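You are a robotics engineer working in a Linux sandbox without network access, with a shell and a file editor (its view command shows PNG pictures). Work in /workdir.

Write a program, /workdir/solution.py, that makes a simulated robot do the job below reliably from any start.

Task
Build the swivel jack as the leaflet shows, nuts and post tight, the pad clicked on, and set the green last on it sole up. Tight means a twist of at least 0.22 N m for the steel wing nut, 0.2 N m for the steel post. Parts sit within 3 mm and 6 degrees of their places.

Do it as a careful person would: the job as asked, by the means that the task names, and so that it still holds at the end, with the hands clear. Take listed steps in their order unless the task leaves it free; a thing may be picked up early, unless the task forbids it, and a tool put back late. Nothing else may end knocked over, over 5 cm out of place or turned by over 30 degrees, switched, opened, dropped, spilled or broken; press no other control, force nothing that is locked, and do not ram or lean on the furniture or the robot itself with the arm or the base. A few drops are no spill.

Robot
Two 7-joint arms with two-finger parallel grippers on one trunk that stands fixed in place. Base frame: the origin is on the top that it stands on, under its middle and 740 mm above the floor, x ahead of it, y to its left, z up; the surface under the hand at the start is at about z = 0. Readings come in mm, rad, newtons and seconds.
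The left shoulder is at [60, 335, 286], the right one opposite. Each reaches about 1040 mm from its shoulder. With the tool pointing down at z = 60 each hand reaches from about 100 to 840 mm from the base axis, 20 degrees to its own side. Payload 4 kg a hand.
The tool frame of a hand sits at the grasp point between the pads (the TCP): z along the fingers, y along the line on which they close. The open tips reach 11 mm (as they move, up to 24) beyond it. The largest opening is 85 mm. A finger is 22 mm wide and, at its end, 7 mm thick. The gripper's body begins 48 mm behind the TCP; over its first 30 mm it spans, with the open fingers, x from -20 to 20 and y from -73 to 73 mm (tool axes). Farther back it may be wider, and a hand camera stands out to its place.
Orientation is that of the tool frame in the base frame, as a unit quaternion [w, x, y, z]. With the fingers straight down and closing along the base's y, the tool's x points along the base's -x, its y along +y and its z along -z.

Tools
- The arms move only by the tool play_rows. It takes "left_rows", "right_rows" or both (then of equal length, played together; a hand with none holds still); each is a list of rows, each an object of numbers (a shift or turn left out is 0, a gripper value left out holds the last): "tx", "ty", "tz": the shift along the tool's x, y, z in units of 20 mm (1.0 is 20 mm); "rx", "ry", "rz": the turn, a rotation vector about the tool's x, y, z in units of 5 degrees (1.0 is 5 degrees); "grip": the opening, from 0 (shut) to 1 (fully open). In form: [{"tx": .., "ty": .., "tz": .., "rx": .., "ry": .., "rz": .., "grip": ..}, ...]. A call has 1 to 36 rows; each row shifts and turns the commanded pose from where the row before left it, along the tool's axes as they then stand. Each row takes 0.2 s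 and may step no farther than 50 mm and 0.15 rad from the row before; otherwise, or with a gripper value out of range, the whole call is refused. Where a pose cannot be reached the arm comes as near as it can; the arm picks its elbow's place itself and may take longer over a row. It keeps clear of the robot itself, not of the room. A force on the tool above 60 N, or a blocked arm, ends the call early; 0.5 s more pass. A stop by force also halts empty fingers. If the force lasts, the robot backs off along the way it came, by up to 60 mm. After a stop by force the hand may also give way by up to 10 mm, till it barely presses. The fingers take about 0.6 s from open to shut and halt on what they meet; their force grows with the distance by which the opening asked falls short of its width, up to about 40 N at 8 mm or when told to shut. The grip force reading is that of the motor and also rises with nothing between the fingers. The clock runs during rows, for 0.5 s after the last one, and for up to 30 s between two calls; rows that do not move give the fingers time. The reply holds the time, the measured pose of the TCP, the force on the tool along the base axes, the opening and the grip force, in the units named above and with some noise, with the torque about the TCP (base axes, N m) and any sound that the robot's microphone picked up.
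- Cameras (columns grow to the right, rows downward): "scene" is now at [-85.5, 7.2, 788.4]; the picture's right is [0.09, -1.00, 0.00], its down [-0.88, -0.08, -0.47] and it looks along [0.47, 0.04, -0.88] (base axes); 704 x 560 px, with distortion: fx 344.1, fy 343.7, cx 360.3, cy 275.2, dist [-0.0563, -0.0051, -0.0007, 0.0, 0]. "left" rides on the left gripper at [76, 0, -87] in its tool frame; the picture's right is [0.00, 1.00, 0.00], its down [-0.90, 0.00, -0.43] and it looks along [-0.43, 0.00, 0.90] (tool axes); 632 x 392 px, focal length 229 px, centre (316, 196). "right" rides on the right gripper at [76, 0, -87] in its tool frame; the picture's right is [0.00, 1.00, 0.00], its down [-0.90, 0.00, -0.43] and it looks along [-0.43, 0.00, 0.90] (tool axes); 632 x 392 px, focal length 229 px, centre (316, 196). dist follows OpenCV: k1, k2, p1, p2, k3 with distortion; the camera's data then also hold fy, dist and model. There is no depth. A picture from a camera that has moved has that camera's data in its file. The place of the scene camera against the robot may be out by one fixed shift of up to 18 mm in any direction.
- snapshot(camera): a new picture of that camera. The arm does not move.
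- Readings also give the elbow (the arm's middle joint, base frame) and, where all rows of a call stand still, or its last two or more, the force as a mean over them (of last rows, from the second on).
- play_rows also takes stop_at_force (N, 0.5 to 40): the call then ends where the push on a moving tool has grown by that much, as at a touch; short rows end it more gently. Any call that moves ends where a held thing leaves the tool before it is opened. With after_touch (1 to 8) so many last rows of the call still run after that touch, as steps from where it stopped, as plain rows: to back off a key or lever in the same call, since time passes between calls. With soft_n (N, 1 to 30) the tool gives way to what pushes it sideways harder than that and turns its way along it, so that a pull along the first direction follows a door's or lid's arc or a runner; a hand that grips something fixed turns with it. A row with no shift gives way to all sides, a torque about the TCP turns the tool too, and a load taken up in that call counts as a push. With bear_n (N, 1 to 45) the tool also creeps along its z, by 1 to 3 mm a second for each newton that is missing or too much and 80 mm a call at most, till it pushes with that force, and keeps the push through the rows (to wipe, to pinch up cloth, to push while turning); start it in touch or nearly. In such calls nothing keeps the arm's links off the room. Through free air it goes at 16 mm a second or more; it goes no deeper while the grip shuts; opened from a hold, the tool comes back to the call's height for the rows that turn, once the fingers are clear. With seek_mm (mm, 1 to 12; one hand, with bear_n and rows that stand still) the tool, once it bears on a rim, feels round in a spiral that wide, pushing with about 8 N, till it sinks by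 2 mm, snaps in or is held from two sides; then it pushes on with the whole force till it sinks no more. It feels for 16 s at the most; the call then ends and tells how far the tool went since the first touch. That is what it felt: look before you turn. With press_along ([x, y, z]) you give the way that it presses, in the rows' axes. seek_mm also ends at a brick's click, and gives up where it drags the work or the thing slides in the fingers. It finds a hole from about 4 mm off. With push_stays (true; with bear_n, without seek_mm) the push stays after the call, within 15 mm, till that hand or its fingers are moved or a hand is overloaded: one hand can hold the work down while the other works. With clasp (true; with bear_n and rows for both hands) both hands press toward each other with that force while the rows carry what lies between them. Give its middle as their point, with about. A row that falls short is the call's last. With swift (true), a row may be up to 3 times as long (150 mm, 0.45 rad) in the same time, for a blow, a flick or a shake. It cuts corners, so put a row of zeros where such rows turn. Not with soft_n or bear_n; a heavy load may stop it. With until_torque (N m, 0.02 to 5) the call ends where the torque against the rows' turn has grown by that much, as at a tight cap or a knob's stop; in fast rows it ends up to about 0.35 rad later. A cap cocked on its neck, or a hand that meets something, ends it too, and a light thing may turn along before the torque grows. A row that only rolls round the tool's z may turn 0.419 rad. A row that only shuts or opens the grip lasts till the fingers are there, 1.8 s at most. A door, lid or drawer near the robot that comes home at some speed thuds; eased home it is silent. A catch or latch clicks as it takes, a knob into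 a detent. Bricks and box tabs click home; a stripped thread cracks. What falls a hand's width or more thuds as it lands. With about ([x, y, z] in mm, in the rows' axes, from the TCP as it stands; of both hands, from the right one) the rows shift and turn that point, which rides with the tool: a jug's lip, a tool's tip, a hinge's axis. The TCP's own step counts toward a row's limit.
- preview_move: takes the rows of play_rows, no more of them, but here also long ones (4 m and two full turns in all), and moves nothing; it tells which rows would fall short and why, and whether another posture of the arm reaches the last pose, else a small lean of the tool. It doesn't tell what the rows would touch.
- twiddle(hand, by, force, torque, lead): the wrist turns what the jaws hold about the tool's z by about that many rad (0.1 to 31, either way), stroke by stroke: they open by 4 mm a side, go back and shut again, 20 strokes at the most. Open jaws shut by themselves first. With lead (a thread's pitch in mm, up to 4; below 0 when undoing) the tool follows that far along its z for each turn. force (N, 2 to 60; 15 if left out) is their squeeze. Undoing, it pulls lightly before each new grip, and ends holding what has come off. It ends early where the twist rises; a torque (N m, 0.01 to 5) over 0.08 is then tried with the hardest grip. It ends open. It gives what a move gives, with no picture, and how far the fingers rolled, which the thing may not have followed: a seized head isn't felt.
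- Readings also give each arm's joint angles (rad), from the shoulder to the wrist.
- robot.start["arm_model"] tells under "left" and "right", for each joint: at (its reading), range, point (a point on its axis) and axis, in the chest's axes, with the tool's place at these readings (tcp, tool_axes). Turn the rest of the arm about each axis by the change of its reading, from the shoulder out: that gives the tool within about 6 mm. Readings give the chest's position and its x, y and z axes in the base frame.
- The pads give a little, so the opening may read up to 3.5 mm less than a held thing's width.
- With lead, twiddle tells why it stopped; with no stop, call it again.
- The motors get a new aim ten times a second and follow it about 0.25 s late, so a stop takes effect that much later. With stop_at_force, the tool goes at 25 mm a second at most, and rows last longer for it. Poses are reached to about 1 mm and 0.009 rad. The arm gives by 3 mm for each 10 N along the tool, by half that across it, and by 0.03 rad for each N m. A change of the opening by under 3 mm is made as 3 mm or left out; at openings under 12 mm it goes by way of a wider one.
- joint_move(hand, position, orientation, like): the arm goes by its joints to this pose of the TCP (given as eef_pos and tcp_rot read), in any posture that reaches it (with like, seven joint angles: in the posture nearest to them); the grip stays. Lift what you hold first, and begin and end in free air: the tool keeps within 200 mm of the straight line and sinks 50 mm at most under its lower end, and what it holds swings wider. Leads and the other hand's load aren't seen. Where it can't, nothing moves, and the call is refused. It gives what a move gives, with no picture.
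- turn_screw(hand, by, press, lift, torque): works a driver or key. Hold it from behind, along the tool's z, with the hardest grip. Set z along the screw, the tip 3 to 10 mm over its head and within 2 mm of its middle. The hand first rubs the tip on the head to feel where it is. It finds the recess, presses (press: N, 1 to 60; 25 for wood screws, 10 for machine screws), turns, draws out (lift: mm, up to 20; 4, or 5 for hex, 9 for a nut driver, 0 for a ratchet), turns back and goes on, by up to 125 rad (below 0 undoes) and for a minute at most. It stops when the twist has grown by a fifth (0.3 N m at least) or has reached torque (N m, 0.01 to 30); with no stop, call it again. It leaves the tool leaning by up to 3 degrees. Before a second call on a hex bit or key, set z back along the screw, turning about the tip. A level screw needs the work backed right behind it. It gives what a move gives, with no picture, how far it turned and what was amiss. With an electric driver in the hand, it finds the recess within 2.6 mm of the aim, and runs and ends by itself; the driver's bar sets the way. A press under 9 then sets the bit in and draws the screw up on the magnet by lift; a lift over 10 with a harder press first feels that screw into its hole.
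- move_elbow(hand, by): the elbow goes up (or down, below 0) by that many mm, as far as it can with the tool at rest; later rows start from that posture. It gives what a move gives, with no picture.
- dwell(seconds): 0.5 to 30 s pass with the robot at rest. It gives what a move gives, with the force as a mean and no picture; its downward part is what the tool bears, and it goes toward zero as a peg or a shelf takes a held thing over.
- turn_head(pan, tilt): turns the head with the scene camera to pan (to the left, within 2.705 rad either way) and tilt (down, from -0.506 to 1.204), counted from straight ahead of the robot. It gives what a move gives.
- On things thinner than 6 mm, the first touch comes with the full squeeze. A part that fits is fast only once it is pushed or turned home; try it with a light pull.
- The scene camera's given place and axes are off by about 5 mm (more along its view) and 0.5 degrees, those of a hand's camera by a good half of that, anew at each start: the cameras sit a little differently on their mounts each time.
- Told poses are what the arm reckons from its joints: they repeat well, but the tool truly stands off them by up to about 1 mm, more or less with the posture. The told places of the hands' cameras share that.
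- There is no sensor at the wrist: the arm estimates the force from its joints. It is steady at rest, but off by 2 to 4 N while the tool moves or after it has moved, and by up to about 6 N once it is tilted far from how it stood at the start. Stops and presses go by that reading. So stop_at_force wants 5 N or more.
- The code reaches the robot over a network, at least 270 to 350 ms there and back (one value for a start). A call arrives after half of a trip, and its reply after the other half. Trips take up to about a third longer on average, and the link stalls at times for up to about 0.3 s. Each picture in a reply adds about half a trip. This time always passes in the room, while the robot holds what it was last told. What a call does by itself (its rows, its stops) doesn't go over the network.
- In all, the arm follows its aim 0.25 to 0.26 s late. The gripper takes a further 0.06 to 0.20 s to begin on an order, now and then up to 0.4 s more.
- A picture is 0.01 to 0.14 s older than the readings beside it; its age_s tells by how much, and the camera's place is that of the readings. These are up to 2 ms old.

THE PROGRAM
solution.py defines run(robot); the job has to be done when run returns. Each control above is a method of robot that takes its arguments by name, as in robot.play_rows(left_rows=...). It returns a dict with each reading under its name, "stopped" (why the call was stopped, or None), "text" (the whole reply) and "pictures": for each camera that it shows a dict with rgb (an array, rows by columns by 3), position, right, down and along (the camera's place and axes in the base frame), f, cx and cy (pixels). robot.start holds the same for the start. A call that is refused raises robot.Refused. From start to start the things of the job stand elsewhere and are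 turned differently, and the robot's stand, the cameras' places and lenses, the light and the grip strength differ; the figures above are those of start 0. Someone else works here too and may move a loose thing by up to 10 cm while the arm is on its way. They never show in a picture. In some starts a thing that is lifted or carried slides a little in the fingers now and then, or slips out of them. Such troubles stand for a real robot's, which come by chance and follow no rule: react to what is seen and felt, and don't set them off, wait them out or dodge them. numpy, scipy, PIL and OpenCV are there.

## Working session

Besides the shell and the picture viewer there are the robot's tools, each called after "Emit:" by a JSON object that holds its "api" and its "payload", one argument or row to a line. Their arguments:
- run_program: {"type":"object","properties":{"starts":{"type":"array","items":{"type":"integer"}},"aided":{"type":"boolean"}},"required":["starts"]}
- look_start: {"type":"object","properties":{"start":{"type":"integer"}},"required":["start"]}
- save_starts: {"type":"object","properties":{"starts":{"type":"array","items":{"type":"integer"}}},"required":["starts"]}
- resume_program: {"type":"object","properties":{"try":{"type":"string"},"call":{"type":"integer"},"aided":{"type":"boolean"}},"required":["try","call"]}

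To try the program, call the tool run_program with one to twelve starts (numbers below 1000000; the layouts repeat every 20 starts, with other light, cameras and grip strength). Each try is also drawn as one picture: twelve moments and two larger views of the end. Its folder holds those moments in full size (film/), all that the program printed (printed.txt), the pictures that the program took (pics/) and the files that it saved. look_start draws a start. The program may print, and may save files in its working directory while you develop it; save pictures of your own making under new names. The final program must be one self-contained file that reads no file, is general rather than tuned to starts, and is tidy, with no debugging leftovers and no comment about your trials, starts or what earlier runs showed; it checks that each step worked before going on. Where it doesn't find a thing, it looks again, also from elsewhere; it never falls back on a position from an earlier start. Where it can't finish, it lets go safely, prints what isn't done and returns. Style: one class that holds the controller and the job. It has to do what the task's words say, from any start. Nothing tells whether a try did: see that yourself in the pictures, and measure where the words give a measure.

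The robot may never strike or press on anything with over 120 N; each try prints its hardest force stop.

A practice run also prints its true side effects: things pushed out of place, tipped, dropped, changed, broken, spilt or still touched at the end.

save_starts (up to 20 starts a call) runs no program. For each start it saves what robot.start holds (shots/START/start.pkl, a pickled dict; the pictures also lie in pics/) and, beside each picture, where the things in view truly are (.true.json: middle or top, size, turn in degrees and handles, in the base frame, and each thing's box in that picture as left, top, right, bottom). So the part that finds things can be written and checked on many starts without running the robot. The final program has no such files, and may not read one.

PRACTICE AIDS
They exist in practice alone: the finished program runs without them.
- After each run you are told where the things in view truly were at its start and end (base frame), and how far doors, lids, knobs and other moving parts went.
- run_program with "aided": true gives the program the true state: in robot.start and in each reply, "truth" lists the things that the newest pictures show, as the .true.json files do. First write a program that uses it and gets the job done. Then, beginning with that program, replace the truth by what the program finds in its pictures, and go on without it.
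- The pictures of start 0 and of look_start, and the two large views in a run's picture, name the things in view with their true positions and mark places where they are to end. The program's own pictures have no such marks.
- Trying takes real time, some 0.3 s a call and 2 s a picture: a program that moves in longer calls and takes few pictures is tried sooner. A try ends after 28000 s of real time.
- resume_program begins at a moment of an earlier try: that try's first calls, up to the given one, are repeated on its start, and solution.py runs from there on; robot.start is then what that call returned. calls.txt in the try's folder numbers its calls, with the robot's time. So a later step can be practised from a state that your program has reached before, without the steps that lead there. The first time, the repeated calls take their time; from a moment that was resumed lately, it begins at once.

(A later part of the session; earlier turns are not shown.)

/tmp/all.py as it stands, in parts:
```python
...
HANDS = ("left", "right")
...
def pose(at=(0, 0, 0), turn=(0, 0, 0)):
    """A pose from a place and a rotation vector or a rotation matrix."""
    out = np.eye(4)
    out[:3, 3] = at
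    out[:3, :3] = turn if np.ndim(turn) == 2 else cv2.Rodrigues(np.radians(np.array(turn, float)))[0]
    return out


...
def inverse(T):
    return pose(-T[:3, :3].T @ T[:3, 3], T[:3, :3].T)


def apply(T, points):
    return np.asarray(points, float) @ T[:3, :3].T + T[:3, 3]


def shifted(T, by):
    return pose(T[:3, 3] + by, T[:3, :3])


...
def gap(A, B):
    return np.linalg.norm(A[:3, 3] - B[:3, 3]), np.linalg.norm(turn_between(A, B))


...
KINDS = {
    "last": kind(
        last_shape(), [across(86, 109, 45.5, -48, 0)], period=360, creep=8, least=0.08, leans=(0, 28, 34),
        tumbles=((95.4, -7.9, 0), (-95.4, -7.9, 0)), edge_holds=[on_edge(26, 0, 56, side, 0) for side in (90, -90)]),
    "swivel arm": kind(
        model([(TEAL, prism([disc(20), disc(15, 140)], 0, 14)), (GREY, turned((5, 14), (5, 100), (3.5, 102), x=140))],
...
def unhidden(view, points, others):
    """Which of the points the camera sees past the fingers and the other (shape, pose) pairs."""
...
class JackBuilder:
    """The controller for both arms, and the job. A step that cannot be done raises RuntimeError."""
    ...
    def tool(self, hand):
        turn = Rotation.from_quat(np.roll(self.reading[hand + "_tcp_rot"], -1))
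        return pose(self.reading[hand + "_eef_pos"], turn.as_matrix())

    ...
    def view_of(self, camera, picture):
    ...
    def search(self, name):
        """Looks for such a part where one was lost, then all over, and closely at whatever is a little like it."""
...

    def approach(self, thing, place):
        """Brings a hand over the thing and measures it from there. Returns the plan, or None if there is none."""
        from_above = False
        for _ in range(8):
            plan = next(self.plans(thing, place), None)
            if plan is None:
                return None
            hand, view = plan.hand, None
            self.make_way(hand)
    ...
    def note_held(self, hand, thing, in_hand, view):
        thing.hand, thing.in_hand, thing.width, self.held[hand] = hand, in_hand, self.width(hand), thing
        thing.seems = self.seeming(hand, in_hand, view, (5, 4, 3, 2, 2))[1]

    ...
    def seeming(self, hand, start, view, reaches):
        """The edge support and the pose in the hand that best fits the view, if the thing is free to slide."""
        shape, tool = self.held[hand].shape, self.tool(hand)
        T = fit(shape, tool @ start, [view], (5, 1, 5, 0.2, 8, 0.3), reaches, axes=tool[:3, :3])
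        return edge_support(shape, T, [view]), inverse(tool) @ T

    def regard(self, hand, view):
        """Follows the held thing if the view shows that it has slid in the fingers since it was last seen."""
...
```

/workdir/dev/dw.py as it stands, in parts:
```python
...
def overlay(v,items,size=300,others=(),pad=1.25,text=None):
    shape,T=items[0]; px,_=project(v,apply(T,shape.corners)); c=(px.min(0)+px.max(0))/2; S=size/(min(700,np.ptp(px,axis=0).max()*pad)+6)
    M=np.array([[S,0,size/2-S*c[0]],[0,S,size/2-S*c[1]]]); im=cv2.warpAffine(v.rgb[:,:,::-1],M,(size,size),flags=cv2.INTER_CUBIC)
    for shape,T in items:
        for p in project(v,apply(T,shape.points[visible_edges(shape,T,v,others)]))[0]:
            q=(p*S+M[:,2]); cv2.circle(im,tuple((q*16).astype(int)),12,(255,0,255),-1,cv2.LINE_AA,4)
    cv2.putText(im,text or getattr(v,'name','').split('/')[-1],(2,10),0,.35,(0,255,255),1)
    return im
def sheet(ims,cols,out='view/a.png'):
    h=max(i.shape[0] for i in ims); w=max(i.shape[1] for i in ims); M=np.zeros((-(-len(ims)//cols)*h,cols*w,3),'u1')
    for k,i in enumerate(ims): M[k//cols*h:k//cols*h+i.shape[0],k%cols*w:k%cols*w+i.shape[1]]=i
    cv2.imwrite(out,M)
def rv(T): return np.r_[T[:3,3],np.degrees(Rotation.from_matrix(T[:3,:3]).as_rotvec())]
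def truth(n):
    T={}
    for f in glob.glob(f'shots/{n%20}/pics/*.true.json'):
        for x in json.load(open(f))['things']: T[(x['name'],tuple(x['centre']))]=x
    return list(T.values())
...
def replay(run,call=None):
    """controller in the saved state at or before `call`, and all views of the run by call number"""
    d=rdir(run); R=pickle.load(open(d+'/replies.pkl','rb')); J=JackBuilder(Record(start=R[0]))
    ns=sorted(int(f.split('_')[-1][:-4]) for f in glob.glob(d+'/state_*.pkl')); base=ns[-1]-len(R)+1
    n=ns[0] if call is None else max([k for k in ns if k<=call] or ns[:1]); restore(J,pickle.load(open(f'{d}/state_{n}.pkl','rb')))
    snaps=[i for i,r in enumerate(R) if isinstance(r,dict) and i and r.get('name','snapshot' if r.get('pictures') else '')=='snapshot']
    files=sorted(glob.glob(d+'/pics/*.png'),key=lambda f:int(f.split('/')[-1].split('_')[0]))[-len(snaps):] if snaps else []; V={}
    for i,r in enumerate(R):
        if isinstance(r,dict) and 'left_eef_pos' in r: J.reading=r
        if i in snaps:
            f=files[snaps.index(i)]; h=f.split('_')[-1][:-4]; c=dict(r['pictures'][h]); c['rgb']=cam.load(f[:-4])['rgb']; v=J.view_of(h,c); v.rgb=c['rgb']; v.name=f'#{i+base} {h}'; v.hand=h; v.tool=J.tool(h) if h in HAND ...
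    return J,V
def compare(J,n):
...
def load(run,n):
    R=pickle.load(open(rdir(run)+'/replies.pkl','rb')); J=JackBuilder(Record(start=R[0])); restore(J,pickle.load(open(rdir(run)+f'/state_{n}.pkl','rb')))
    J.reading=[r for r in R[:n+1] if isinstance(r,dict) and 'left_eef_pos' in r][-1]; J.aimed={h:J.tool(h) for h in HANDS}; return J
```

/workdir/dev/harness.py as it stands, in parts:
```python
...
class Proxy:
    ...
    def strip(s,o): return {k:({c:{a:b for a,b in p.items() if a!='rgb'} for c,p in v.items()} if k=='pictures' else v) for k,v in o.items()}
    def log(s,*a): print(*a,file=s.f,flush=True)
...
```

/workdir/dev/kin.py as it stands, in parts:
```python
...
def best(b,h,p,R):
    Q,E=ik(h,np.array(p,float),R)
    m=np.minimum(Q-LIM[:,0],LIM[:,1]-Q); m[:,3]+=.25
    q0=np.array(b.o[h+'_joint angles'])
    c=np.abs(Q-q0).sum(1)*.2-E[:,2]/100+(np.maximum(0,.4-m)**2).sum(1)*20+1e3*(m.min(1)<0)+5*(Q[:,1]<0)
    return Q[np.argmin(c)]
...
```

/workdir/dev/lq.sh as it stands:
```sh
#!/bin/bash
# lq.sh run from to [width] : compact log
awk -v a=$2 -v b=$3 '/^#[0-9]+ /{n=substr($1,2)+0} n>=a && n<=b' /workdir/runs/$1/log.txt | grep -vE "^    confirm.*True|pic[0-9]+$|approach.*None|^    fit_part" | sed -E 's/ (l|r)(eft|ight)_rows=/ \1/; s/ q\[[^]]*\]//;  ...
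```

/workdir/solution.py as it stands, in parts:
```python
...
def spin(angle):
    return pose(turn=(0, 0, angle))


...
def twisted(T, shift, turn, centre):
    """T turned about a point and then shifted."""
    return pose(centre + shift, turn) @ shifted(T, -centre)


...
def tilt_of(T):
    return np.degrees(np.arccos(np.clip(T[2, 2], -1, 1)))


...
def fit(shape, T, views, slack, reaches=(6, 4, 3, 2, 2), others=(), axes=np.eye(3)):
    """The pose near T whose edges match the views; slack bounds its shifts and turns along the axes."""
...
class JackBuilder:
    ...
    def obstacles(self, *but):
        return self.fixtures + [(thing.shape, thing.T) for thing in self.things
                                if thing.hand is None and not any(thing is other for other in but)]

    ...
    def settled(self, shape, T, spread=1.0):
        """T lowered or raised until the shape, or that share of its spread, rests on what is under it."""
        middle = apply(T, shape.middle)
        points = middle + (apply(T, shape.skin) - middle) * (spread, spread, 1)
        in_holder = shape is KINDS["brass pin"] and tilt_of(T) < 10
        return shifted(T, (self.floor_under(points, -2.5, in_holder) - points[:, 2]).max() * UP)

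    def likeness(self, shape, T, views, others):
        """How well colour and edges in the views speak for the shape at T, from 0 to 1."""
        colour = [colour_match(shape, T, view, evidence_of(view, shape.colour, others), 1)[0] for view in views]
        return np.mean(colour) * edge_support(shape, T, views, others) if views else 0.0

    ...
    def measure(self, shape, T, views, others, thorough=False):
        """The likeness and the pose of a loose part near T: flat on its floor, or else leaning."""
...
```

```bash
cd /workdir; grep -E "^#78[6-9] " runs/042_start159/log.txt | cut -c1-400; python3 - <<'E'
import pickle
R=pickle.load(open('/workdir/runs/042_start159/replies.pkl','rb'))
for n in (787,788): print(R[n]['text'][:900] if n==788 else R[n]['text'][:200]); print(R[n].get('stopped'))
print(R[775]['right_joint angles'] if 'right_joint angles' in R[775] else R[776]['right_joint angles'])
E
dev/lq.sh 042_start159 817 830 150;  grep -E "^#82[0-6] " runs/042_start159/log.txt | grep -o "right_rows.*" | cut -c1-200; cat src/e_arm.py
```

```text
#786 c0 pic132
#788 t1611 c0  right_rows=29 p[464.5, -31.0, 295.6] F[-2.0, 2.1, -1.8] M[0.39, -0.18, -0.26] w85.1 g0.1 q[-0.4, 0.9, -0.6, 2.0, -1.4, 1.1, 1.2] 
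every row is in reach
None
time_s: 1610.9
left_eef_pos: [448.8, 140.8, 300.4]
left_tcp_rot: [0.706, 0.708, -0.007, -0.007]
left_wrist_force: [2.6, 1.4, -2.5]
left_moment: [0.38, 0.53, -0.54]
left_gripper_width: 45.1
left_grasp_force: 38.7
left_joint angles: [-0.199, 0.761, 0.141, 1.983, -1.304, 1.778, 1.213]
left_elbow: [343.9, 393.0, 590.0]
right_eef_pos: [464.5, -31.0, 295.6]
right_tcp_rot: [-0.705, 0.709, -0.008, 0.002]
right_wrist_force: [-2.0, 2.1, -1.8]
right_moment: [0.39, -0.18, -0.26]
right_gripper_width: 85.1
right_grasp_force: 0.1
right_joint angles: [-0.447, 0.874, -0.616, 2.007, -1.389, 1.14, 1.161]
right_elbow: [346.1, -474.1, 557.9]
right joints allow a turn about the tool's z of: [4.189, -1.92]
chest position: [-0.1, 0.1, 285.7]
chest axes: [[1.0, 0.0, -0.0001], [0.0, 1.0, 0.0], [0.0001, 0.0, 1.0]]
head pan, tilt: [0.234, 1.096]
None
[-0.531, 0.279, 0.426, 1.62, -0.122, 1.267, 0.14]
#817 t1667 l9 sf=14 p[325.2,430.3,155.9] F[-0.1,-1.5,-5.8] Mz-0.21 w45.4 
 take -> True 
#819 t1676 l36 p[449.9,140.5,370.5] F[2.1,2.6,-1.3] Mz-0.25 w45.4 
#820 t1678 l7 p[448.2,139.8,299.3] F[-0.7,1.7,-0.5] Mz0.07 w45.4 
#823 t1686 r30 p[464.1,-31.1,296.6] F[-1.7,-0.2,-2.9] Mz-0.27 w85.1 
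#825 t1691 r17 sf=10 p[465.6,48.9,297.9] F[-1.5,-0.3,-1.3] Mz-0.36 w85.1 
#826 t1693 r1 p[465.5,48.7,298.0] F[-3.4,1.5,1.8] Mz-0.65 w65.9 
 held last w65.9 in_hand [27.2 -0.2 41.1] seems [1.3 0.9 -0.7] turn -1.1
#828 t1695 l1 p[447.8,140.3,300.1] F[-0.8,2.0,2.6] Mz0.16 w85.1 
#829 t1697 l4 p[450.1,210.8,299.5] F[-0.1,1.5,0.9] Mz-0.17 w85.1 
right_rows=30 p[464.1, -31.1, 296.6] F[-1.7, -0.2, -2.9] M[0.44, -0.14, -0.27] w85.1 g0.0 q[-0.4, 0.8, -0.5, 2.0, -1.4, 1.2, 1.2] 
right_rows=17 stop_at_force=10 p[465.6, 48.9, 297.9] F[-1.5, -0.3, -1.3] M[0.48, -0.13, -0.36] w85.1 g0.1 q[-0.2, 0.8, -0.5, 2.0, -1.6, 1.1, 1.3] 
right_rows=1 p[465.5, 48.7, 298.0] F[-3.4, 1.5, 1.8] M[0.54, -0.09, -0.65] w65.9 g39.2 q[-0.2, 0.9, -0.6, 2.0, -1.6, 1.1, 1.3] 
# ---------------------------------------------------------------- the arms and hands

SHOULDERS = {"left": np.array([60.0, 335.0, 286.0]), "right": np.array([60.0, -335.0, 286.0])}
UPPER_ARM, FOREARM, WRIST = 420.8, 314.4, 309.5
JOINT_RANGE = np.array([[-3.05, -2.19, -3.05, 0.04, -3.05, -2.04, -3.05], [3.05, 2.19, 3.05, 2.53, 3.05, 2.04, 3.05]])
CAMERA = np.array([76.0, 0.0, -87.0])
FULLY_OPEN = 85.0
GIVE = 0.3  # mm per newton along the tool
LEANS = [0] + [side * lean for lean in (12, 24, 36, 43, 50, 66, 78, 90, 102, 114, 126) for side in (1, -1)]
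FROM_ABOVE, FROM_BEFORE, FROM_BEHIND = (-20, 0, -35, 15), (-55, -45), (25, 15)  # the hand's leans for a view


def partner(hand):
    return "right" if hand == "left" else "left"


def finger_tip(width):
    """How far the tips reach beyond the TCP at this opening."""
    return np.sqrt(57.15 ** 2 - (width / 2 - 5.8) ** 2) - 32.8


@lru_cache(maxsize=None)
def hand_model(width):
    half, tip, knuckle = width / 2, finger_tip(width), 65 + width / 8.5
    finger = [(half, tip), (half + 7, tip), (half + 13, tip - 30), (half, tip - 38)]
    links = [(half + 3, tip - 38), (half + 16, tip - 28), (half + 35, tip - 40), (knuckle, -57), (knuckle, -85),
             (12, -85), (12, -60)]
    pieces = [[(x, side * y, z) for y, z in outline for x in (-thick, thick)]
              for outline, thick in ((finger, 11), (links, 20)) for side in (-1, 1)]
    pieces += [np.vstack([box((-20, 20), (-42, 42), (-47,)), turned((42, -66), (42, -160), sides=12)]),
               turned((50, -160), (50, -360), sides=12), box((44, 102), (-19, 19), (-130, -72)),
               box((-60, -30), (-28, 28), (-118, -68)), box((30, 85), (-49, 49), (-162, -124))]
    shape = model([(GREY, piece) for piece in pieces], step=9)
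    shape.in_view = Record(solids=shape.solids[:5], corners=shape.corners)
    return shape


def hand_shape(width):
    return hand_model(int(np.clip(round(width), 0, FULLY_OPEN)))


def wrist_of(T):
    return T[:3, 3] - WRIST * T[:3, 2]


def euler_pairs(M):
    """Both z-y-z angle triples of each rotation."""
    a, c = np.arctan2(M[:, 1, 2], M[:, 0, 2]), np.arctan2(M[:, 2, 1], -M[:, 2, 0])
    b = np.arccos(np.clip(M[:, 2, 2], -1, 1))
    both = np.stack([np.c_[a, b, c], np.c_[a + np.pi, -b, c + np.pi]], 1)
    return (both + np.pi) % (2 * np.pi) - np.pi


def postures(hand, T):
    """Joint angles that put the tool at T, each with a strain that grows toward limits and a low elbow."""
    span = wrist_of(T) - SHOULDERS[hand]
    length = np.linalg.norm(span)
    if not 252 < length < UPPER_ARM + FOREARM - 12:
        return np.zeros((1, 7)), np.array([np.inf])
    way, swivel = span / length, np.radians(np.arange(-60.0, 61, 15))[:, None]
    along = (UPPER_ARM ** 2 - FOREARM ** 2 + length ** 2) / (2 * length)
    high = unit(UP - way * way[2])
    out = np.cos(swivel) * high + np.sin(swivel) * np.cross(way, high)
    elbow = way * along + np.sqrt(UPPER_ARM ** 2 - along ** 2) * out
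    upper, fore, hinge = elbow / UPPER_ARM, (span - elbow) / FOREARM, np.cross(out, way)
    first, second = (np.stack([np.cross(hinge, link), hinge, link], -1) for link in (upper, fore))
    joints = np.zeros((len(swivel), 2, 2, 7))
    joints[..., :3] = euler_pairs(first)[:, :, None]
    joints[..., 3] = np.arccos(upper[0] @ fore[0])
    joints[..., 4:] = euler_pairs(second.transpose(0, 2, 1) @ (T[:3, :3] * (-1, -1, 1)))[:, None]
    side = 1 if hand == "left" else -1
    joints = joints.reshape(-1, 7) * (-side, 1, side, 1, side, 1, side)
    room = np.minimum(joints - JOINT_RANGE[0], JOINT_RANGE[1] - joints)
    strain = (10 * np.maximum(0, 0.5 - room - 0.25 * np.eye(7)[3]) ** 2).sum(1) + np.repeat(swivel ** 2, 4)
    strain += 2 * np.maximum(0, np.abs(joints[:, [2, 4]]) - 1.4).sum(1) + max(0, length - 620) / 70
    return joints, np.where(room.min(1) > 0.03, strain, np.inf)


def strain_at(hand, *poses):
    return max(postures(hand, T)[1].min() for T in poses)


def wrapped(angle):
    return (angle + 180) % 360 - 180


def yaw_between(A, B):
    """The turn about the vertical that brings A nearest to B."""
    R = B[:3, :3] @ A[:3, :3].T
    return np.degrees(np.arctan2(R[1, 0] - R[0, 1], R[0, 0] + R[1, 1]))


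def bearing(hand, T):
    return heading(wrist_of(T) - SHOULDERS[hand])


def winding(hand, T):
    """About how far the wrist is rolled from the middle of its range, where the camera faces outward."""
    return wrapped(yaw_between(pointing_down(180), T) - bearing(hand, T))


def overwound(hand, T):
    return max(0, abs(winding(hand, T)) - 140) / 15


def between(A, B, step=45.0, turn_step=8.0, yaw=None, count=None):
    """Poses from A (left out) to B on a straight line, turning by `yaw` about the vertical on the way."""
    yaw = yaw_between(A, B) if yaw is None else yaw
    rest, shift = turn_between(spin(yaw) @ A, B), B[:3, 3] - A[:3, 3]
    count = count or max(1, np.ceil(max(np.linalg.norm(shift) / step, (abs(yaw) + np.linalg.norm(rest)) / turn_step)))
    return [pose(A[:3, 3] + t * shift, (spin(t * yaw) @ A @ pose(turn=t * rest))[:3, :3])
            for t in np.arange(1, count + 1) / count]


def unwound(hand, A, B):
    """The turn about the vertical from A to B that keeps the wrist within its range."""
    short = yaw_between(A, B)
    roll = winding(hand, B) - winding(hand, A) + wrapped(bearing(hand, B) - bearing(hand, A))
    return short + 360 * round((roll - short) / 360)


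def upright(T):
    return twisted(T, 0, tip_over(T[:3, 2], -UP), T[:3, 3])


def finger_under(T):
    """Whether the tool leans so that one finger is under what it holds."""
    return abs(T[2, 1]) > 0.6


def drawn_up(T, by):
    """The tool moved up by that much, at first in the plane of its fingers so that they slip off what they flank."""
    return shifted(T, min(by, 45) * unit(UP - T[2, 1] * T[:3, 1]) + max(0, by - 45) * UP)


def course(hand, start, goal, height=0.0, detour=0.0, pace=(45.0, 8.0), erect=True):
    """A way up to the height, across and down again. Far moves are best made erect, so that the wrist can't flip."""
    high = [shifted(T, max(0, height - T[2, 3]) * UP) for T in (start, goal)]
    far, turn = gap(start, goal)
    level = [upright(T) if erect and slant_of(T) > 25 and (far > 150 or turn > 30) else T for T in high]
    outward = unit((start[:3, 3] + goal[:3, 3] - 2 * SHOULDERS[hand]) * (1, 1, 0) + (150, 0, 0))
    middle = [shifted(between(*level, yaw=unwound(hand, *level), count=2)[0], detour * outward)] * (detour > 0)
    corners, way = [start, high[0], level[0], *middle, level[1], high[1], goal], [start]
    for A, B in zip(corners, corners[1:]):
        if max(gap(A, B)) > 0.01:
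            way += between(A, B, *pace, unwound(hand, A, B))
    return way


def rolled(T, angle, step=23.0):
    """Poses that roll the tool about its own z, clockwise as seen from behind."""
    count = np.ceil(abs(angle) / step)
    return [T @ spin(angle * i / count) for i in np.arange(1, count + 1)]


def part_way(A, B, share):
    return A @ pose(share * (inverse(A) @ B)[:3, 3], share * turn_between(A, B))


def rows_through(poses):
    """The rows of play_rows that lead from the first pose through the others."""
    steps = [np.r_[(inverse(A) @ B)[:3, 3] / 20, turn_between(A, B) / 5] for A, B in zip(poses, poses[1:])]
    return [dict(zip(("tx", "ty", "tz", "rx", "ry", "rz"), step.round(5).tolist())) for step in steps]


def parked(hand, reach=410, height=290, lean=0, aside=48):
    outward = spin(aside if hand == "left" else -aside)
    return shifted(outward @ pose((reach, 0, height)) @ pointing_down(180, lean), SHOULDERS[hand] * (1, 1, 0))


def viewing(point, yaw, lean, distance):
    """The tool's pose from which its camera sees the point well clear of the fingers."""
    T = pointing_down(yaw, lean)
    return shifted(T, point - apply(T, CAMERA + distance * unit(np.array([-0.25, 0.0, 1.0]))))
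```

```bash
cd /workdir; cat > /tmp/t3.py <<'E'
exec(open('/workdir/dev/dw.py').read())
def tl(r,h): return pose(r[h+'_eef_pos'],Rotation.from_quat(np.roll(r[h+'_tcp_rot'],-1)).as_matrix())
for d in sorted(glob.glob('runs/042_*')):
    R=pickle.load(open(d+'/replies.pkl','rb')); out=[]
    for h in HANDS:
        last=prev=0
        for i,r in enumerate(R):
            if not(isinstance(r,dict) and 'left_eef_pos' in r): continue
            kw=r.get('kw',{})
            if h+'_rows' in kw or kw.get('hand')==h:
                if prev-last>8: g=gap(tl(R[last],h),tl(R[prev],h)); out.append(f'{h[0]}{prev-last}:{g[0]:.1f}mm/{g[1]:.1f}')
                last=i
            prev=i
    print(d[-3:],' '.join(out))
E
python3 /tmp/t3.py; grep -c "^    shun" runs/042_*/log.txt
```

```text
150 l28:0.2mm/0.2 l23:0.2mm/0.0 l135:0.2mm/0.2 l40:0.4mm/0.2 l192:0.3mm/0.1 r115:0.4mm/0.3 r24:0.1mm/0.3 r45:0.8mm/0.2 r117:0.7mm/0.2 r34:0.1mm/0.0 r11:0.2mm/0.1
151 l24:0.9mm/0.3 l492:0.3mm/0.0 r118:0.3mm/0.2 r11:1.2mm/0.2
152 l24:0.6mm/0.2 l105:0.4mm/0.1 l249:0.1mm/0.0 r237:0.1mm/0.2 r23:0.2mm/0.0 r13:0.1mm/0.0 r44:1.1mm/0.2 r11:0.1mm/0.0
153 l24:0.2mm/0.1 l92:0.4mm/0.0 l238:0.9mm/0.0 r278:0.3mm/0.0 r50:0.9mm/0.3 r11:0.9mm/0.4
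154 l24:0.5mm/0.2 l96:0.2mm/0.0 l135:0.4mm/0.2 l260:0.2mm/0.1 r126:0.3mm/0.2 r13:0.3mm/0.2 r39:0.4mm/0.2 r11:0.5mm/0.2 r9:0.2mm/0.0
155 l23:0.1mm/0.3 l78:0.3mm/0.0 l52:0.2mm/0.2 r484:0.6mm/0.2 r18:0.1mm/0.0 r10:0.2mm/0.2
156 l28:0.3mm/0.0 l57:0.6mm/0.1 l124:0.4mm/0.0 l55:0.8mm/0.0 l156:0.3mm/0.2 r25:0.4mm/0.4 r55:0.1mm/0.1 r123:0.6mm/0.3 r138:1.2mm/0.2 r10:0.8mm/0.3
157 l24:0.8mm/0.4 l110:0.2mm/0.0 l242:0.8mm/0.3 r136:0.3mm/0.1 r179:0.2mm/0.0 r11:0.5mm/0.1
158 l25:0.2mm/0.2 l21:0.4mm/0.0 l35:0.0mm/0.0 l19:0.5mm/0.0 l299:0.2mm/0.1 r39:0.2mm/0.0 r61:0.6mm/0.1 r13:0.5mm/0.0 r294:0.2mm/0.2 r11:0.4mm/0.0
159 l19:0.3mm/0.4 l21:0.1mm/0.1 l24:0.2mm/0.0 l114:0.2mm/0.0 l284:0.3mm/0.1 r51:0.2mm/0.2 r70:0.1mm/0.0 r30:0.2mm/0.0 r30:0.1mm/0.0 r121:0.2mm/0.2 r11:1.1mm/0.4 r24:0.4mm/0.2
runs/042_start150/log.txt:2
runs/042_start151/log.txt:2
runs/042_start152/log.txt:2
runs/042_start153/log.txt:3
runs/042_start154/log.txt:2
runs/042_start155/log.txt:3
runs/042_start156/log.txt:12
runs/042_start157/log.txt:2
runs/042_start158/log.txt:5
runs/042_start159/log.txt:3
```

```bash
cd /workdir; awk '/^#[0-9]+ /{n=$1} /^    shun/{print FILENAME, n, $0}' runs/042_start15[0-7]/log.txt | sed 's/runs.042_start//; s/.log.txt//' | cut -c1-90; dev/lq.sh 042_start156 255 275 170
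```

```text
150 #131     shun left [145.  -78.1  24.8 -46.6 173.9   0. ] -> None 
150 #197     shun left [ 154.   -27.    24.4 -180.     0.     0. ] -> None 
151 #244     shun right [ 380.   382.6   34.  -121.8  -70.3  -62.1] -> None 
151 #381     shun right [ 252.   220.1   74.6 -126.8 -127.3   -0.5] -> None 
152 #67     shun left [ 334.1  542.6   34.6 -179.9   -5.    -0. ] -> None 
152 #277     shun left [278.9 -40.2  36.7 -23.5 178.5   0. ] -> None 
153 #299     shun left [ 353.4  182.6   66.5 -155.9  -89.9    0. ] -> None 
153 #308     shun right [353.4 182.6  66.5  46.6 173.9   0. ] -> None 
153 #442     shun left [ 362.1 -181.2   37.7  142.8  109.6   -0. ] -> None 
154 #248     shun left [ 154.     1.3   24.4 -180.     0.     0. ] -> None 
154 #396     shun left [  41.9 -175.8   26.4  161.3   66.8  -17. ] -> None 
155 #527     shun right [ 304.7   39.2  101.1 -155.2   64.    32.5] -> None 
155 #537     shun right [ 306.3   41.3  101.  -171.6   23.    36. ] -> None 
155 #547     shun right [311.2  44.5 102.  164.5  21.1 -56.6] -> None 
156 #626     shun left [  42.8  -98.2   27.8 -150.1   86.6   15.8] -> None 
156 #626     shun left [  42.1  -96.2   28.4 -164.5   44.1   35. ] -> None 
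156 #626     shun left [  37.7 -102.4   27.8  -84.7  146.7    8.9] -> None 
156 #626     shun left [  38.8 -100.4   28.4 -143.1  -82.6  -30.4] -> None 
156 #626     shun left [  42.8  -98.2   27.8 -150.1   86.6   15.8] -> None 
156 #633     shun right [  50.2  -98.1   27.1 -161.2   21.2   63.5] -> None 
156 #650     shun right [  -2.9 -142.    27.8   43.6  162.6   -4.6] -> None 
156 #653     shun left [   1.8 -142.    27.8  170.    45.6  -17.9] -> None 
156 #653     shun left [  -2.9 -144.7   27.8 -170.   -45.6  -17.9] -> None 
156 #653     shun left [  -0.6 -143.4   26.  -180.     0.     0. ] -> None 
156 #653     shun left [  -2.9 -142.    27.8  170.   -45.6   17.9] -> None 
156 #653     shun left [   1.3 -145.3   27.8 -161.3   66.8   17. ] -> None 
157 #255     shun right [195.7  81.3  24.5 178.5  23.5  -0. ] -> None 
157 #607     shun right [ 187.3  -15.    25.9  -90.  -155.9    0. ] -> None 
#255 t527 r10 p[248.5,83.9,73.4] F[-0.3,-0.2,-0.9] Mz-0.04 w45.6 
#256 t529 r1 p[248.3,83.5,73.5] F[0.3,-0.1,-0.6] Mz0.01 w38.0 
#258 t537 r36 ut=0.4 p[246.9,83.9,72.8] F[-3.2,-2.0,0.4] Mz-0.17 w38.0 
#259 t542 r10 p[248.8,84.0,73.8] F[1.0,-2.4,-0.1] Mz0.13 w45.6 
#260 t545 move_elbow hand=right by=146.70759386282768 p[247.9,83.9,73.3] F[1.1,-0.3,-0.4] Mz-0.07 w45.6 
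#261 t546 r1 p[247.8,83.6,73.5] F[1.1,-0.5,0.1] Mz-0.04 w38.0 
#263 t556 r36 ut=0.4 p[247.4,83.9,72.7] F[-2.2,-0.4,-0.2] Mz0.15 w38.0 
#264 t560 r10 p[248.1,84.1,73.5] F[1.2,-1.7,0.1] Mz-0.04 w45.6 
#265 t562 r1 p[247.8,83.9,73.6] F[1.0,-2.7,1.8] Mz0.14 w38.0 
#267 t572 r36 ut=0.4 p[247.5,77.3,74.3] F[0.1,-0.6,-1.0] Mz0.11 w7.2 r31 TORQUE
#268 t573 r1 p[247.6,74.1,72.8] F[0.4,-6.2,0.3] Mz0.06 w47.2 
#269 t575 r3 p[247.3,76.8,124.4] F[0.4,-1.2,-1.6] Mz0.13 w46.0 
 tighten right . 0 -> False 
 screw_on right . [247.9 84.4 66.2 46.8 173.8 -0. ] -> False 
#270 t577 r5 sf=14 p[247.1,77.5,148.1] F[0.7,0.2,-1.2] Mz-0.05 w46.0 
#272 t582 r20 p[248.1,85.0,115.3] F[1.1,-0.6,0.1] Mz0.02 w56.0 
 refit_bed [-0.2 0.1 -0. ] yaw-0.01 sup0.58 True
 perch right <wing nut [247.4 77.1 33.9 -90. ] s0.42> . -> [248.3 83.9 36.7 -0.2 -0.8 36.5] 
#275 t585 r3 p[248.0,83.3,113.1] F[0.6,-0.3,0.4] Mz-0.01 w56.0 
```

```bash
cd /workdir; cat > dev/mkregard.py <<'E'
exec(open('/workdir/dev/dw.py').read())
import re
nums=lambda s:np.array(list(map(float,re.search(r'\[([^\]]*)\]',s).group(1).split())))
cases=[]
for d in sorted(glob.glob('runs/03[018]_*')+glob.glob('runs/042_*')):
    R=pickle.load(open(d+'/replies.pkl','rb')); st=pickle.load(open(sorted(glob.glob(d+'/state_*.pkl'))[0],'rb'))
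    snaps=[i for i,r in enumerate(R) if isinstance(r,dict) and i and r.get('name')=='snapshot']
    files=sorted(glob.glob(d+'/pics/*.png'),key=lambda f:int(f.split('/')[-1].split('_')[0]))[-len(snaps):]
    T=held=None
    for l in open(d+'/log.txt'):
        if re.match(r'#\d+ c\d+ pic',l): n=int(l[1:].split()[0])
        if l.startswith('    approach') and '<plan' in l: T=nums(l); name=l.split('<')[1].split(' [')[0]; held=None
        elif l.startswith('    held'):
            held=(n,nums(l),T) if T is not None else None; T=None
        elif l.startswith('    regard') and held:
            cases.append(dict(run=d[5:],name=name,mid=held[1],T=held[2],a=(R[held[0]],files[snaps.index(held[0])]),b=(R[n],files[snaps.index(n)]),n=n,line=l.strip(),mount=st['mount'],wood=st['wood'])); held=None
for c in cases:
    for k in 'ab': c[k][0].pop('truth',None)
pickle.dump(cases,open('/tmp/regard.pkl','wb')); print(len(cases))
E
python3 dev/mkregard.py; cat > /tmp/t4.py <<'E'
exec(open('/workdir/dev/dw.py').read())
cases=pickle.load(open('/tmp/regard.pkl','rb')); ims=[]
for c in cases:
    S=KINDS[c['name']]
    def view(k):
        r,f=c[k]; h=f.split('_')[-1][:-4]; J.reading=r; p=dict(r['pictures'][h]); p['rgb']=cam.load(f[:-4])['rgb']; v=J.view_of(h,p); v.rgb=p['rgb']; v.name=f"{c['run']} {c['n']}"; return h,v
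    J=JackBuilder(Record(start=c['a'][0])); J.mount,J.wood=c['mount'],c['wood']
    h,v=view('a'); ih=inverse(J.tool(h))@pose(c['T'][:3],c['T'][3:]); ih=shifted(ih,c['mid']-apply(ih,S.middle))
    t=Record(name=c['name'],shape=S); J.note_held(h,t,ih,v); h,v=view('b')
    sup,seems=J.seeming(h,t.seems,v,(3,2,2)); down=-J.tool(h)[2,:3]
    riv=[J.seeming(h,shifted(t.seems,z*down),v,(14,10,7,5,4,3,2,2)) for z in (0,10,20,30)]
    old=riv[0] if riv[0][0]>.05+1.2*sup else (sup,seems); best=max(riv,key=lambda p:p[0]); new=best if best[0]>.05+1.2*sup else (sup,seems)
    mv=lambda T:apply(T,S.middle)-apply(t.seems,S.middle)
    if np.linalg.norm(mv(old[1])-mv(new[1]))>1 or old[0]<.25:
        print(v.name,c['name'],f'old {old[0]:.2f}',mv(old[1]).round(1),f'new {new[0]:.2f}',mv(new[1]).round(1),[round(float(r[0]),2) for r in riv],flush=True)
        ims.append(overlay(v,[(S,J.tool(h)@new[1])],170,(),1.5))
sheet(ims[:48],8)
E
timeout 570 python3 /tmp/t4.py
```

```text
722Traceback (most recent call last):
  File "/tmp/t4.py", line 7, in <module>
    J=JackBuilder(Record(start=c['a'][0])); J.mount,J.wood=c['mount'],c['wood']
  File "/tmp/all.py", line 806, in __init__
    self.aimed = {hand: self.tool(hand) for hand in HANDS}
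                        ~~~~~~~~~^^^^^^
  File "/tmp/all.py", line 813, in tool
    turn = Rotation.from_quat(np.roll(self.reading[hand + "_tcp_rot"], -1))
                                      ~~~~~~~~~~~~^^^^^^^^^^^^^^^^^^^
KeyError: 'left_tcp_rot'
```

```bash
cd /workdir; python3 - <<'E'
s=open('dev/mkregard.py').read()
s=s.replace("    T=held=None\n","    T=held=None; last={}\n    for i,r in enumerate(R):\n        if isinstance(r,dict) and 'left_eef_pos' in r: last=r\n        elif i in snaps: R[i]={**last,**r}\n")
open('dev/mkregard.py','w').write(s)
E
python3 dev/mkregard.py; timeout 570 python3 /tmp/t4.py
```

```text
722
031_start92 77 spindle foot old 0.20 [ 0.3 -0.   0.5] new 0.20 [ 0.3 -0.   0.5] [0.2, 0.2, 0.2, 0.18]
031_start99 645 saddle old 0.20 [ 7.  -0.2 -5.6] new 0.43 [-2.4  0.1 15.6] [0.2, 0.42, 0.43, 0.15]
038_start132 79 spindle foot old 0.16 [-0.1 -0.4  0.8] new 0.16 [-0.1 -0.4  0.8] [0.16, 0.22, 0.2, 0.15]
042_start155 520 sleeve old 0.13 [-0.3  0.1  0.2] new 0.39 [12.9  0.2 27.2] [0.13, 0.15, 0.26, 0.39]
042_start158 677 sleeve old 0.16 [ 2.9 -0.   4.2] new 0.63 [ 9.1 -0.1 20.2] [0.16, 0.29, 0.63, 0.33]
```

View /workdir/view/a.png

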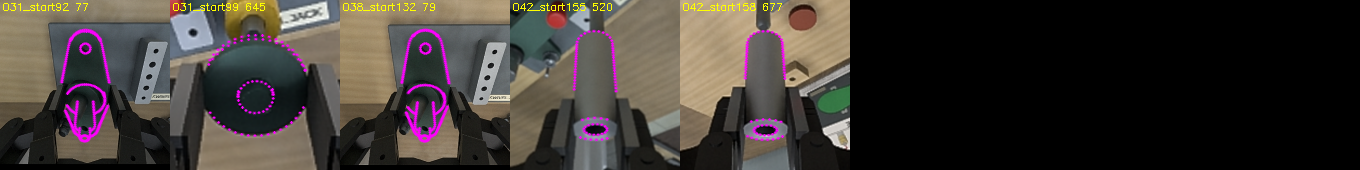

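```bash
cd /workdir; dev/lq.sh 042_start152 65 96 190; grep -h -E "approach <spindle|held spindle|spot.*spindle" runs/03*_start{92,132}/log.txt | grep -oE "(approach |held )?<?spindle foot[^>]*>?( \. -> <plan.*)?" | cut -c1-170; python3 - <<'E'
exec(open('/workdir/dev/dw.py').read())
print([t for t in truth(12) if t['name']=='spindle foot'])
J,V=replay('042_start152',65); t=[t for t in J.things if t.name=='spindle foot'][0]; print(rv(t.T))
ims=[overlay(v,[(t.shape,t.T)],300,(),1.3) for n,v in V.items() if n<76 and v.hand=='left' and unhidden(v,apply(t.T,t.shape.skin[::7]),()).mean()>.6]
sheet(ims,5)
E
```

```text
 refit_bed [0.1 -0.3 -0. ] yaw0.02 sup0.38 True
 refit index block [-0. -0.3 0. ] sup0.42
 seated <index block [301. 95.1 23.8 90.1] s0.46> left [300.9 95.7 23.8 90.2] -> True 
===== fit_part index block done at call 65 t 148.9
#67 t154 l15 p[333.2,539.5,95.5] F[-0.4,-3.1,0.0] Mz-0.03 w85.2 
 shun left [334.1 542.6 34.6 -179.9 -5. -0. ] -> None 
#69 t156 l2 p[336.1,540.5,99.4] F[-0.9,-3.7,-2.9] Mz-0.11 w85.2 
 approach <spindle foot [334.1 542.8 11.9 92.9] s0.21> . -> <plan left c2.4 at[336.1 542.9 36.4] lean12 slant12 open70> 
#72 t161 l15 sf=9 p[335.9,541.4,35.9] F[0.1,-2.4,0.6] Mz0.11 w70.5 
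#73 t163 l1 p[336.2,541.7,36.0] F[0.0,-2.4,0.7] Mz0.1 w48.5 
 held spindle foot w48.5 in_hand [-2.1 -1.1 -3.9] seems [-0.6 -0.4 2.3] turn -0.1
#75 t166 l8 sf=14 p[336.5,541.2,75.9] F[-0.6,-0.7,-8.1] Mz0.06 w45.5 
 take -> True 
#77 t169 l10 p[315.6,321.3,107.9] F[1.4,0.9,-1.0] Mz0.19 w0.0 r7 the held thing left the tool
#78 t170 l1 p[315.6,321.3,107.8] F[1.1,0.4,-0.3] Mz0.12 w0.0 
 rescue left <spindle foot [314.6 322.4 83.6 -0.3 -0.4 91.2] s0.21> . -> False 
#80 t173 l10 p[262.5,270.3,209.7] F[1.1,-2.2,0.5] Mz0.11 w85.2 
 spot -> None <spindle foot [320. 403.9 11.9 94.7] s0.42>
#83 t177 l9 p[319.3,403.6,99.5] F[1.8,-1.5,0.1] Mz-0.16 w85.2 
 approach <spindle foot [319.5 403.7 11.9 94.8] s0.39> . -> <plan left c1.1 at[319.4 403.7 34.6] lean0 slant0 open70> 
#86 t182 l14 sf=9 p[319.2,403.4,34.1] F[-0.5,-3.9,-0.4] Mz0.05 w70.5 
#87 t184 l1 p[318.9,403.9,34.3] F[-1.5,-4.0,-1.1] Mz-0.01 w52.0 
 held spindle foot w52.0 in_hand [-0.3 -0.3 -6. ] seems [-0.1 0. 0.4] turn -0.0
#89 t187 l8 sf=14 p[319.8,404.1,74.6] F[0.1,-1.5,-6.1] Mz-0.05 w52.0 
 take -> True 
#91 t190 l5 p[302.3,184.1,105.7] F[-0.7,-1.1,-4.8] Mz0.13 w52.0 
 regard spindle foot still [-0.6 -0.6 0.8] turn -0.4 sup 0.43
 refit_bed [-0. 0.3 -0.1] yaw-0.06 sup0.54 True
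#93 t192 l3 p[301.9,183.7,72.1] F[-0.1,-1.6,-4.0] Mz0.13 w52.0 
#94 t195 l11 sf=9 p[300.9,183.5,46.3] F[-0.3,-2.9,-1.7] Mz-0.03 w52.0 
 lower h=0.1 of 24 off(tool) [-0.5 -0.1]
 slide_in left . [301.4 183.4 46.2 -179.9 -0.1 0.7] -> True 
#95 t197 l1 p[300.9,183.6,45.3] F[0.2,-1.8,0.8] Mz-0.05 w61.5 
#96 t198 l4 p[300.4,182.5,114.4] F[1.7,-3.2,-2.2] Mz-0.09 w61.5 
<spindle foot [333.2 542.3  12.2  -0.   -0.   93.1] s0.20>
approach <spindle foot [334.1 542.3  12.1  -0.   -0.   93.3] s0.22> . -> <plan left c0.9 at[334.1 542.3  34.8] lean0 slant0 open70> 
held spindle foot w48.4 in_hand [-1.1 -1.1 -5.4] seems [-0.2 -0.8  2.3] turn -0.6
approach <spindle foot [314.  352.4  12.1   0.   -0.  -90.3] s0.46> . -> <plan left c3.6 at[316.  352.4  36.6] lean12 slant12 open70> 
held spindle foot w51.9 in_hand [-1.9 -0.1 -3.2] seems [-0.1  0.   0.5] turn -0.3
<spindle foot [333.2 541.8  12.    0.   -0.   93. ] s0.19>
approach <spindle foot [333.7 541.9  12.   -0.   -0.   93.1] s0.21> . -> <plan left c0.9 at[333.7 541.9  34.6] lean0 slant0 open70> 
held spindle foot w48.4 in_hand [-0.2 -1.6 -5.2] seems [ 0.4 -0.4  0.7] turn -1.0
[{'name': 'spindle foot', 'centre': [333.0, 550.0, 36.0], 'size': [52.0, 136.0, 57.0], 'yaw': -87.0, 'tilt': 21, 'foot_top_z': [-1.0, 73.0], 'box': [516, 32, 586, 133]}]
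[334.1 542.6  11.9   0.   -0.   93.2]
```

View /workdir/view/a.png

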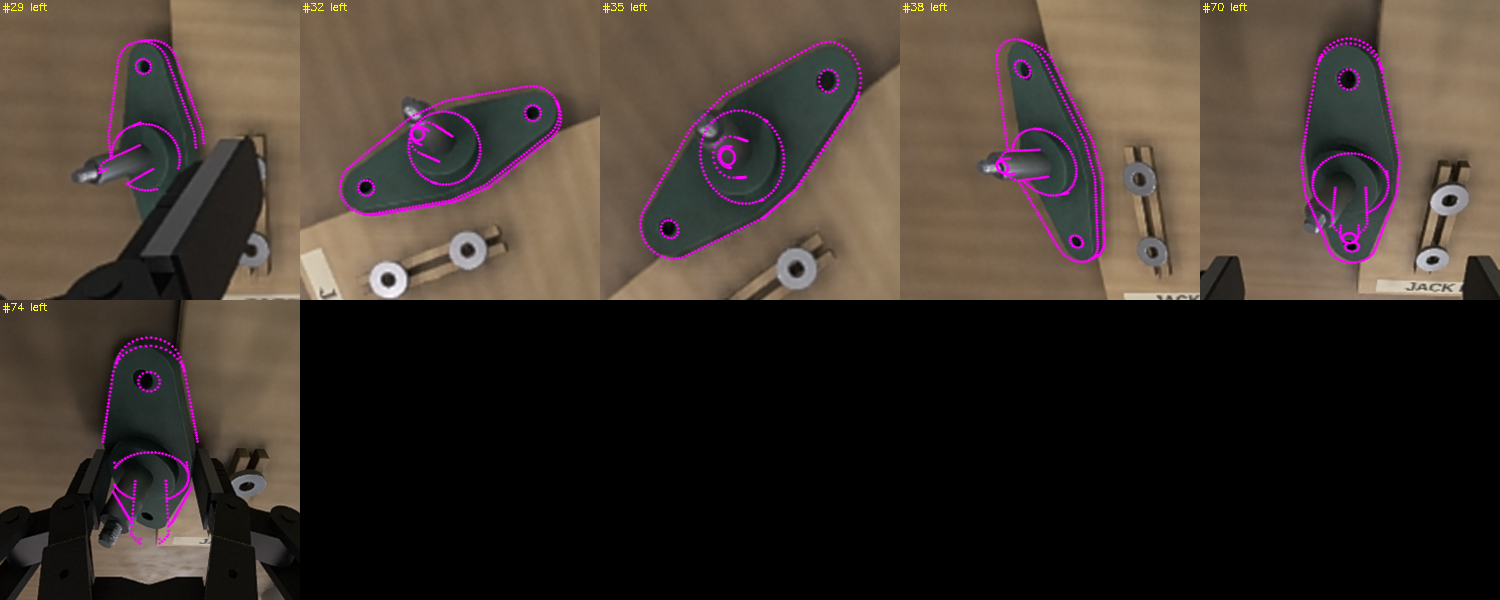

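```bash
cd /workdir; cmp solution.py final_041.py && echo "solution.py is the final build"; cat > /tmp/t5.py <<'E'
exec(open('/workdir/dev/dw.py').read())
J,V=replay('042_start152',65); t=[t for t in J.things if t.name=='spindle foot'][0]; S=t.shape; O=J.obstacles(t); print(S.radius)
for ns in ((32,35,38),(70,35,32)):
    views=[V[n] for n in ns]; flat=t.T; middle=apply(flat,S.middle); print('flat',J.likeness(S,flat,views,O), J.measure(S,flat,views,O,True)[0])
    for way in range(0,360,90):
        for lean in np.array([28,58])*min(1,50/S.radius):
            st=J.settled(S,twisted(flat,0,spin(way)[:3,0]*lean,middle)); L=fit(S,st,views,(9,9,6,20,20,20),(7,5,4,3,2,2),O)
            print(way,round(lean),apply(st,S.middle),apply(L,S.middle),round(tilt_of(L)),'rest gap',round((J.settled(S,L)-L)[2,3],1),'lik',round(J.likeness(S,L,views,O),2))
print(rv(J.bed.T),rv(J.fixtures[1][1]))
E
python3 /tmp/t5.py
```

```text
solution.py is the final build
73.81439191569865
flat 0.1675817040667572 0.18473830198093977
0 19 [334.1 542.6  47.5] [334.  540.9  48.8] 12 rest gap -3.4 lik 0.08
0 39 [334.1 542.6  38.9] [333.5 540.8  41. ] 39 rest gap -2.1 lik 0.0
90 19 [334.1 542.6  56.1] [333.5 543.4  47.1] 15 rest gap 7.7 lik 0.1
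90 39 [334.1 542.6  67.5] [332.6 543.5  62.6] 30 rest gap 4.5 lik 0.03
180 19 [334.1 542.6  37.7] [333.2 544.4  32.2] 6 rest gap 7.6 lik 0.25
180 39 [334.1 542.6  38.9] [333.  548.4  29.8] 44 rest gap 9.0 lik 0.06
270 19 [334.1 542.6  59.6] [334.6 542.7  51.4] 15 rest gap 5.3 lik 0.08
270 39 [334.1 542.6  74.3] [332.9 543.2  70.7] 35 rest gap 1.5 lik 0.03
flat 0.18420197805005215 0.20644457975837777
0 19 [334.1 542.6  47.5] [334.  542.8  44. ] 11 rest gap 1.2 lik 0.09
0 39 [334.1 542.6  38.9] [333.3 541.1  39.7] 40 rest gap -0.7 lik 0.01
90 19 [334.1 542.6  56.1] [331.1 542.5  49.5] 16 rest gap 4.3 lik 0.08
90 39 [334.1 542.6  67.5] [333.9 542.4  65.6] 38 rest gap 7.2 lik 0.03
180 19 [334.1 542.6  37.7] [333.7 545.9  34.8] 11 rest gap 3.9 lik 0.25
180 39 [334.1 542.6  38.9] [334.5 544.4  39.9] 45 rest gap 2.3 lik 0.02
270 19 [334.1 542.6  59.6] [331.6 541.7  48.1] 14 rest gap 7.7 lik 0.12
270 39 [334.1 542.6  74.3] [331.5 542.7  72.5] 37 rest gap 1.1 lik 0.04
[301.1 113.4  13.8  -0.   -0.  -90. ] [301.3 113.5  11.9  -0.   -0.  -90.1]
```

```bash
cd /workdir; cat > /tmp/t6.py <<'E'
exec(open('/workdir/dev/dw.py').read())
rows=[]
for d in sorted(glob.glob('runs/03[018]_*')+glob.glob('runs/042_*')):
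    n=int(d.split('start')[1]); k=min(int(f.split('_')[-1][:-4]) for f in glob.glob(d+'/state_*.pkl')); J=load(d[5:],k)
    rows.append((n%20,d[5:],[x for x in compare(J,n)]))
for r in sorted(rows): print(*r)
E
python3 /tmp/t6.py; sed -i 's/middle=apply(flat,S.middle)/middle=apply(flat,S.body)/' /tmp/t5.py; python3 /tmp/t5.py | grep -E "^180|flat"
```

```text
0 030_start80 ['washer d0.6 tilt 0/0 s0.21', 'index block d2.6 tilt 10/0 s0.29', 'brass pin d1.0 tilt 0/0 s0.22']
0 038_start120 ['index block d2.2 tilt 9/0 s0.46']
1 030_start81 ['washer d0.9 tilt 0/0 s0.24', 'wing nut d1.4 tilt 90/90 s0.23']
1 038_start121 []
2 030_start82 ['brass last pin MISSING [488.0, -77.0, 33.0]']
2 038_start122 ['index block d1.3 tilt 5/0 s0.56']
3 030_start83 ['index block d0.9 tilt 21/13 s0.19', 'brass last pin MISSING [488.0, -77.0, 33.0]']
3 038_start123 ['index block d3.4 tilt 0/13 s0.26']
4 030_start84 ['black collar MISSING [273.0, -222.0, 16.0]', 'brass last pin MISSING [438.0, -27.0, 33.0]']
4 038_start124 ['index block d1.6 tilt 6/0 s0.40']
5 030_start85 ['brass last pin MISSING [438.0, -27.0, 33.0]', 'toe saddle MISSING [441.0, -272.0, 16.0]']
5 038_start125 []
6 030_start86 ['brass bearing ring MISSING [119.0, -194.0, 4.0]']
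6 038_start126 ['index block MISSING [452.0, 281.0, 25.0]']
7 030_start87 ['washer d3.4 tilt 18/0 s0.32', 'index block d6.5 tilt 25/17 s0.20']
7 038_start127 []
8 030_start88 ['sleeve d184.6 tilt 90/0 s0.19', 'post d289.0 tilt 0/0 s0.47']
8 031_start108 ['index block d2.4 tilt 5/0 s0.45']
9 030_start89 ['brass last pin MISSING [438.0, -127.0, 33.0]', 'spacer d0.9 tilt 61/53 s0.35', 'wing nut d71.9 tilt 90/90 s0.35']
9 031_start109 []
9 038_start129 ['index block d1.4 tilt 6/0 s0.47', 'wing nut d1.4 tilt 97/90 s0.46']
10 031_start90 []
10 042_start150 ['index pin d28.8 tilt 90/90 s0.20']
11 031_start91 []
11 042_start151 ['saddle d1.3 tilt 65/66 s0.23']
12 031_start92 ['spindle foot d9.0 tilt 0/21 s0.20']
12 038_start132 ['spindle foot d9.4 tilt 0/21 s0.19']
12 042_start152 ['spindle foot d8.7 tilt 0/21 s0.18']
13 031_start93 []
13 042_start153 []
14 031_start94 ['index block d2.2 tilt 8/15 s0.35', 'index pin d2.3 tilt 83/90 s0.40', 'saddle d2.2 tilt 10/0 s0.38']
14 042_start154 ['index block d2.3 tilt 8/15 s0.30']
15 031_start95 []
15 042_start155 []
16 031_start96 []
16 042_start156 []
17 031_start117 ['index block d2.9 tilt 0/13 s0.27', 'brass bearing ring MISSING [91.0, -185.0, 4.0]']
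17 038_start137 ['washer d2.6 tilt 7/0 s0.36', 'washer d3.4 tilt 0/0 s0.49', 'index block d3.1 tilt 18/13 s0.22', 'last d3.4 tilt 8/8 s0.28']
17 042_start157 ['index block d1.8 tilt 9/13 s0.22']
18 031_start98 ['index block d1.6 tilt 8/0 s0.52']
18 038_start138 ['index block d1.7 tilt 8/0 s0.48']
18 042_start158 []
19 031_start99 ['sleeve d0.2 tilt 0/0 s0.20']
19 042_start159 ['brass bearing ring MISSING [216.0, -245.0, 16.0]', 'black collar MISSING [285.0, -242.0, 16.0]', 'toe saddle MISSING [435.0, -222.0, 23.0]']
flat 0.1675817040667572 0.18473830198093977
180 19 [334.1 548.9  35.6] [333.2 550.8  34.7] 21 rest gap 1.3 lik 0.36
180 39 [334.1 554.9  38.9] [333.2 550.8  34.7] 21 rest gap 1.3 lik 0.36
flat 0.18420197805005215 0.20644457975837777
180 19 [334.1 548.9  35.6] [332.7 550.6  35.3] 20 rest gap 0.5 lik 0.36
180 39 [334.1 554.9  38.9] [332.7 550.6  35.3] 20 rest gap 0.6 lik 0.36
```

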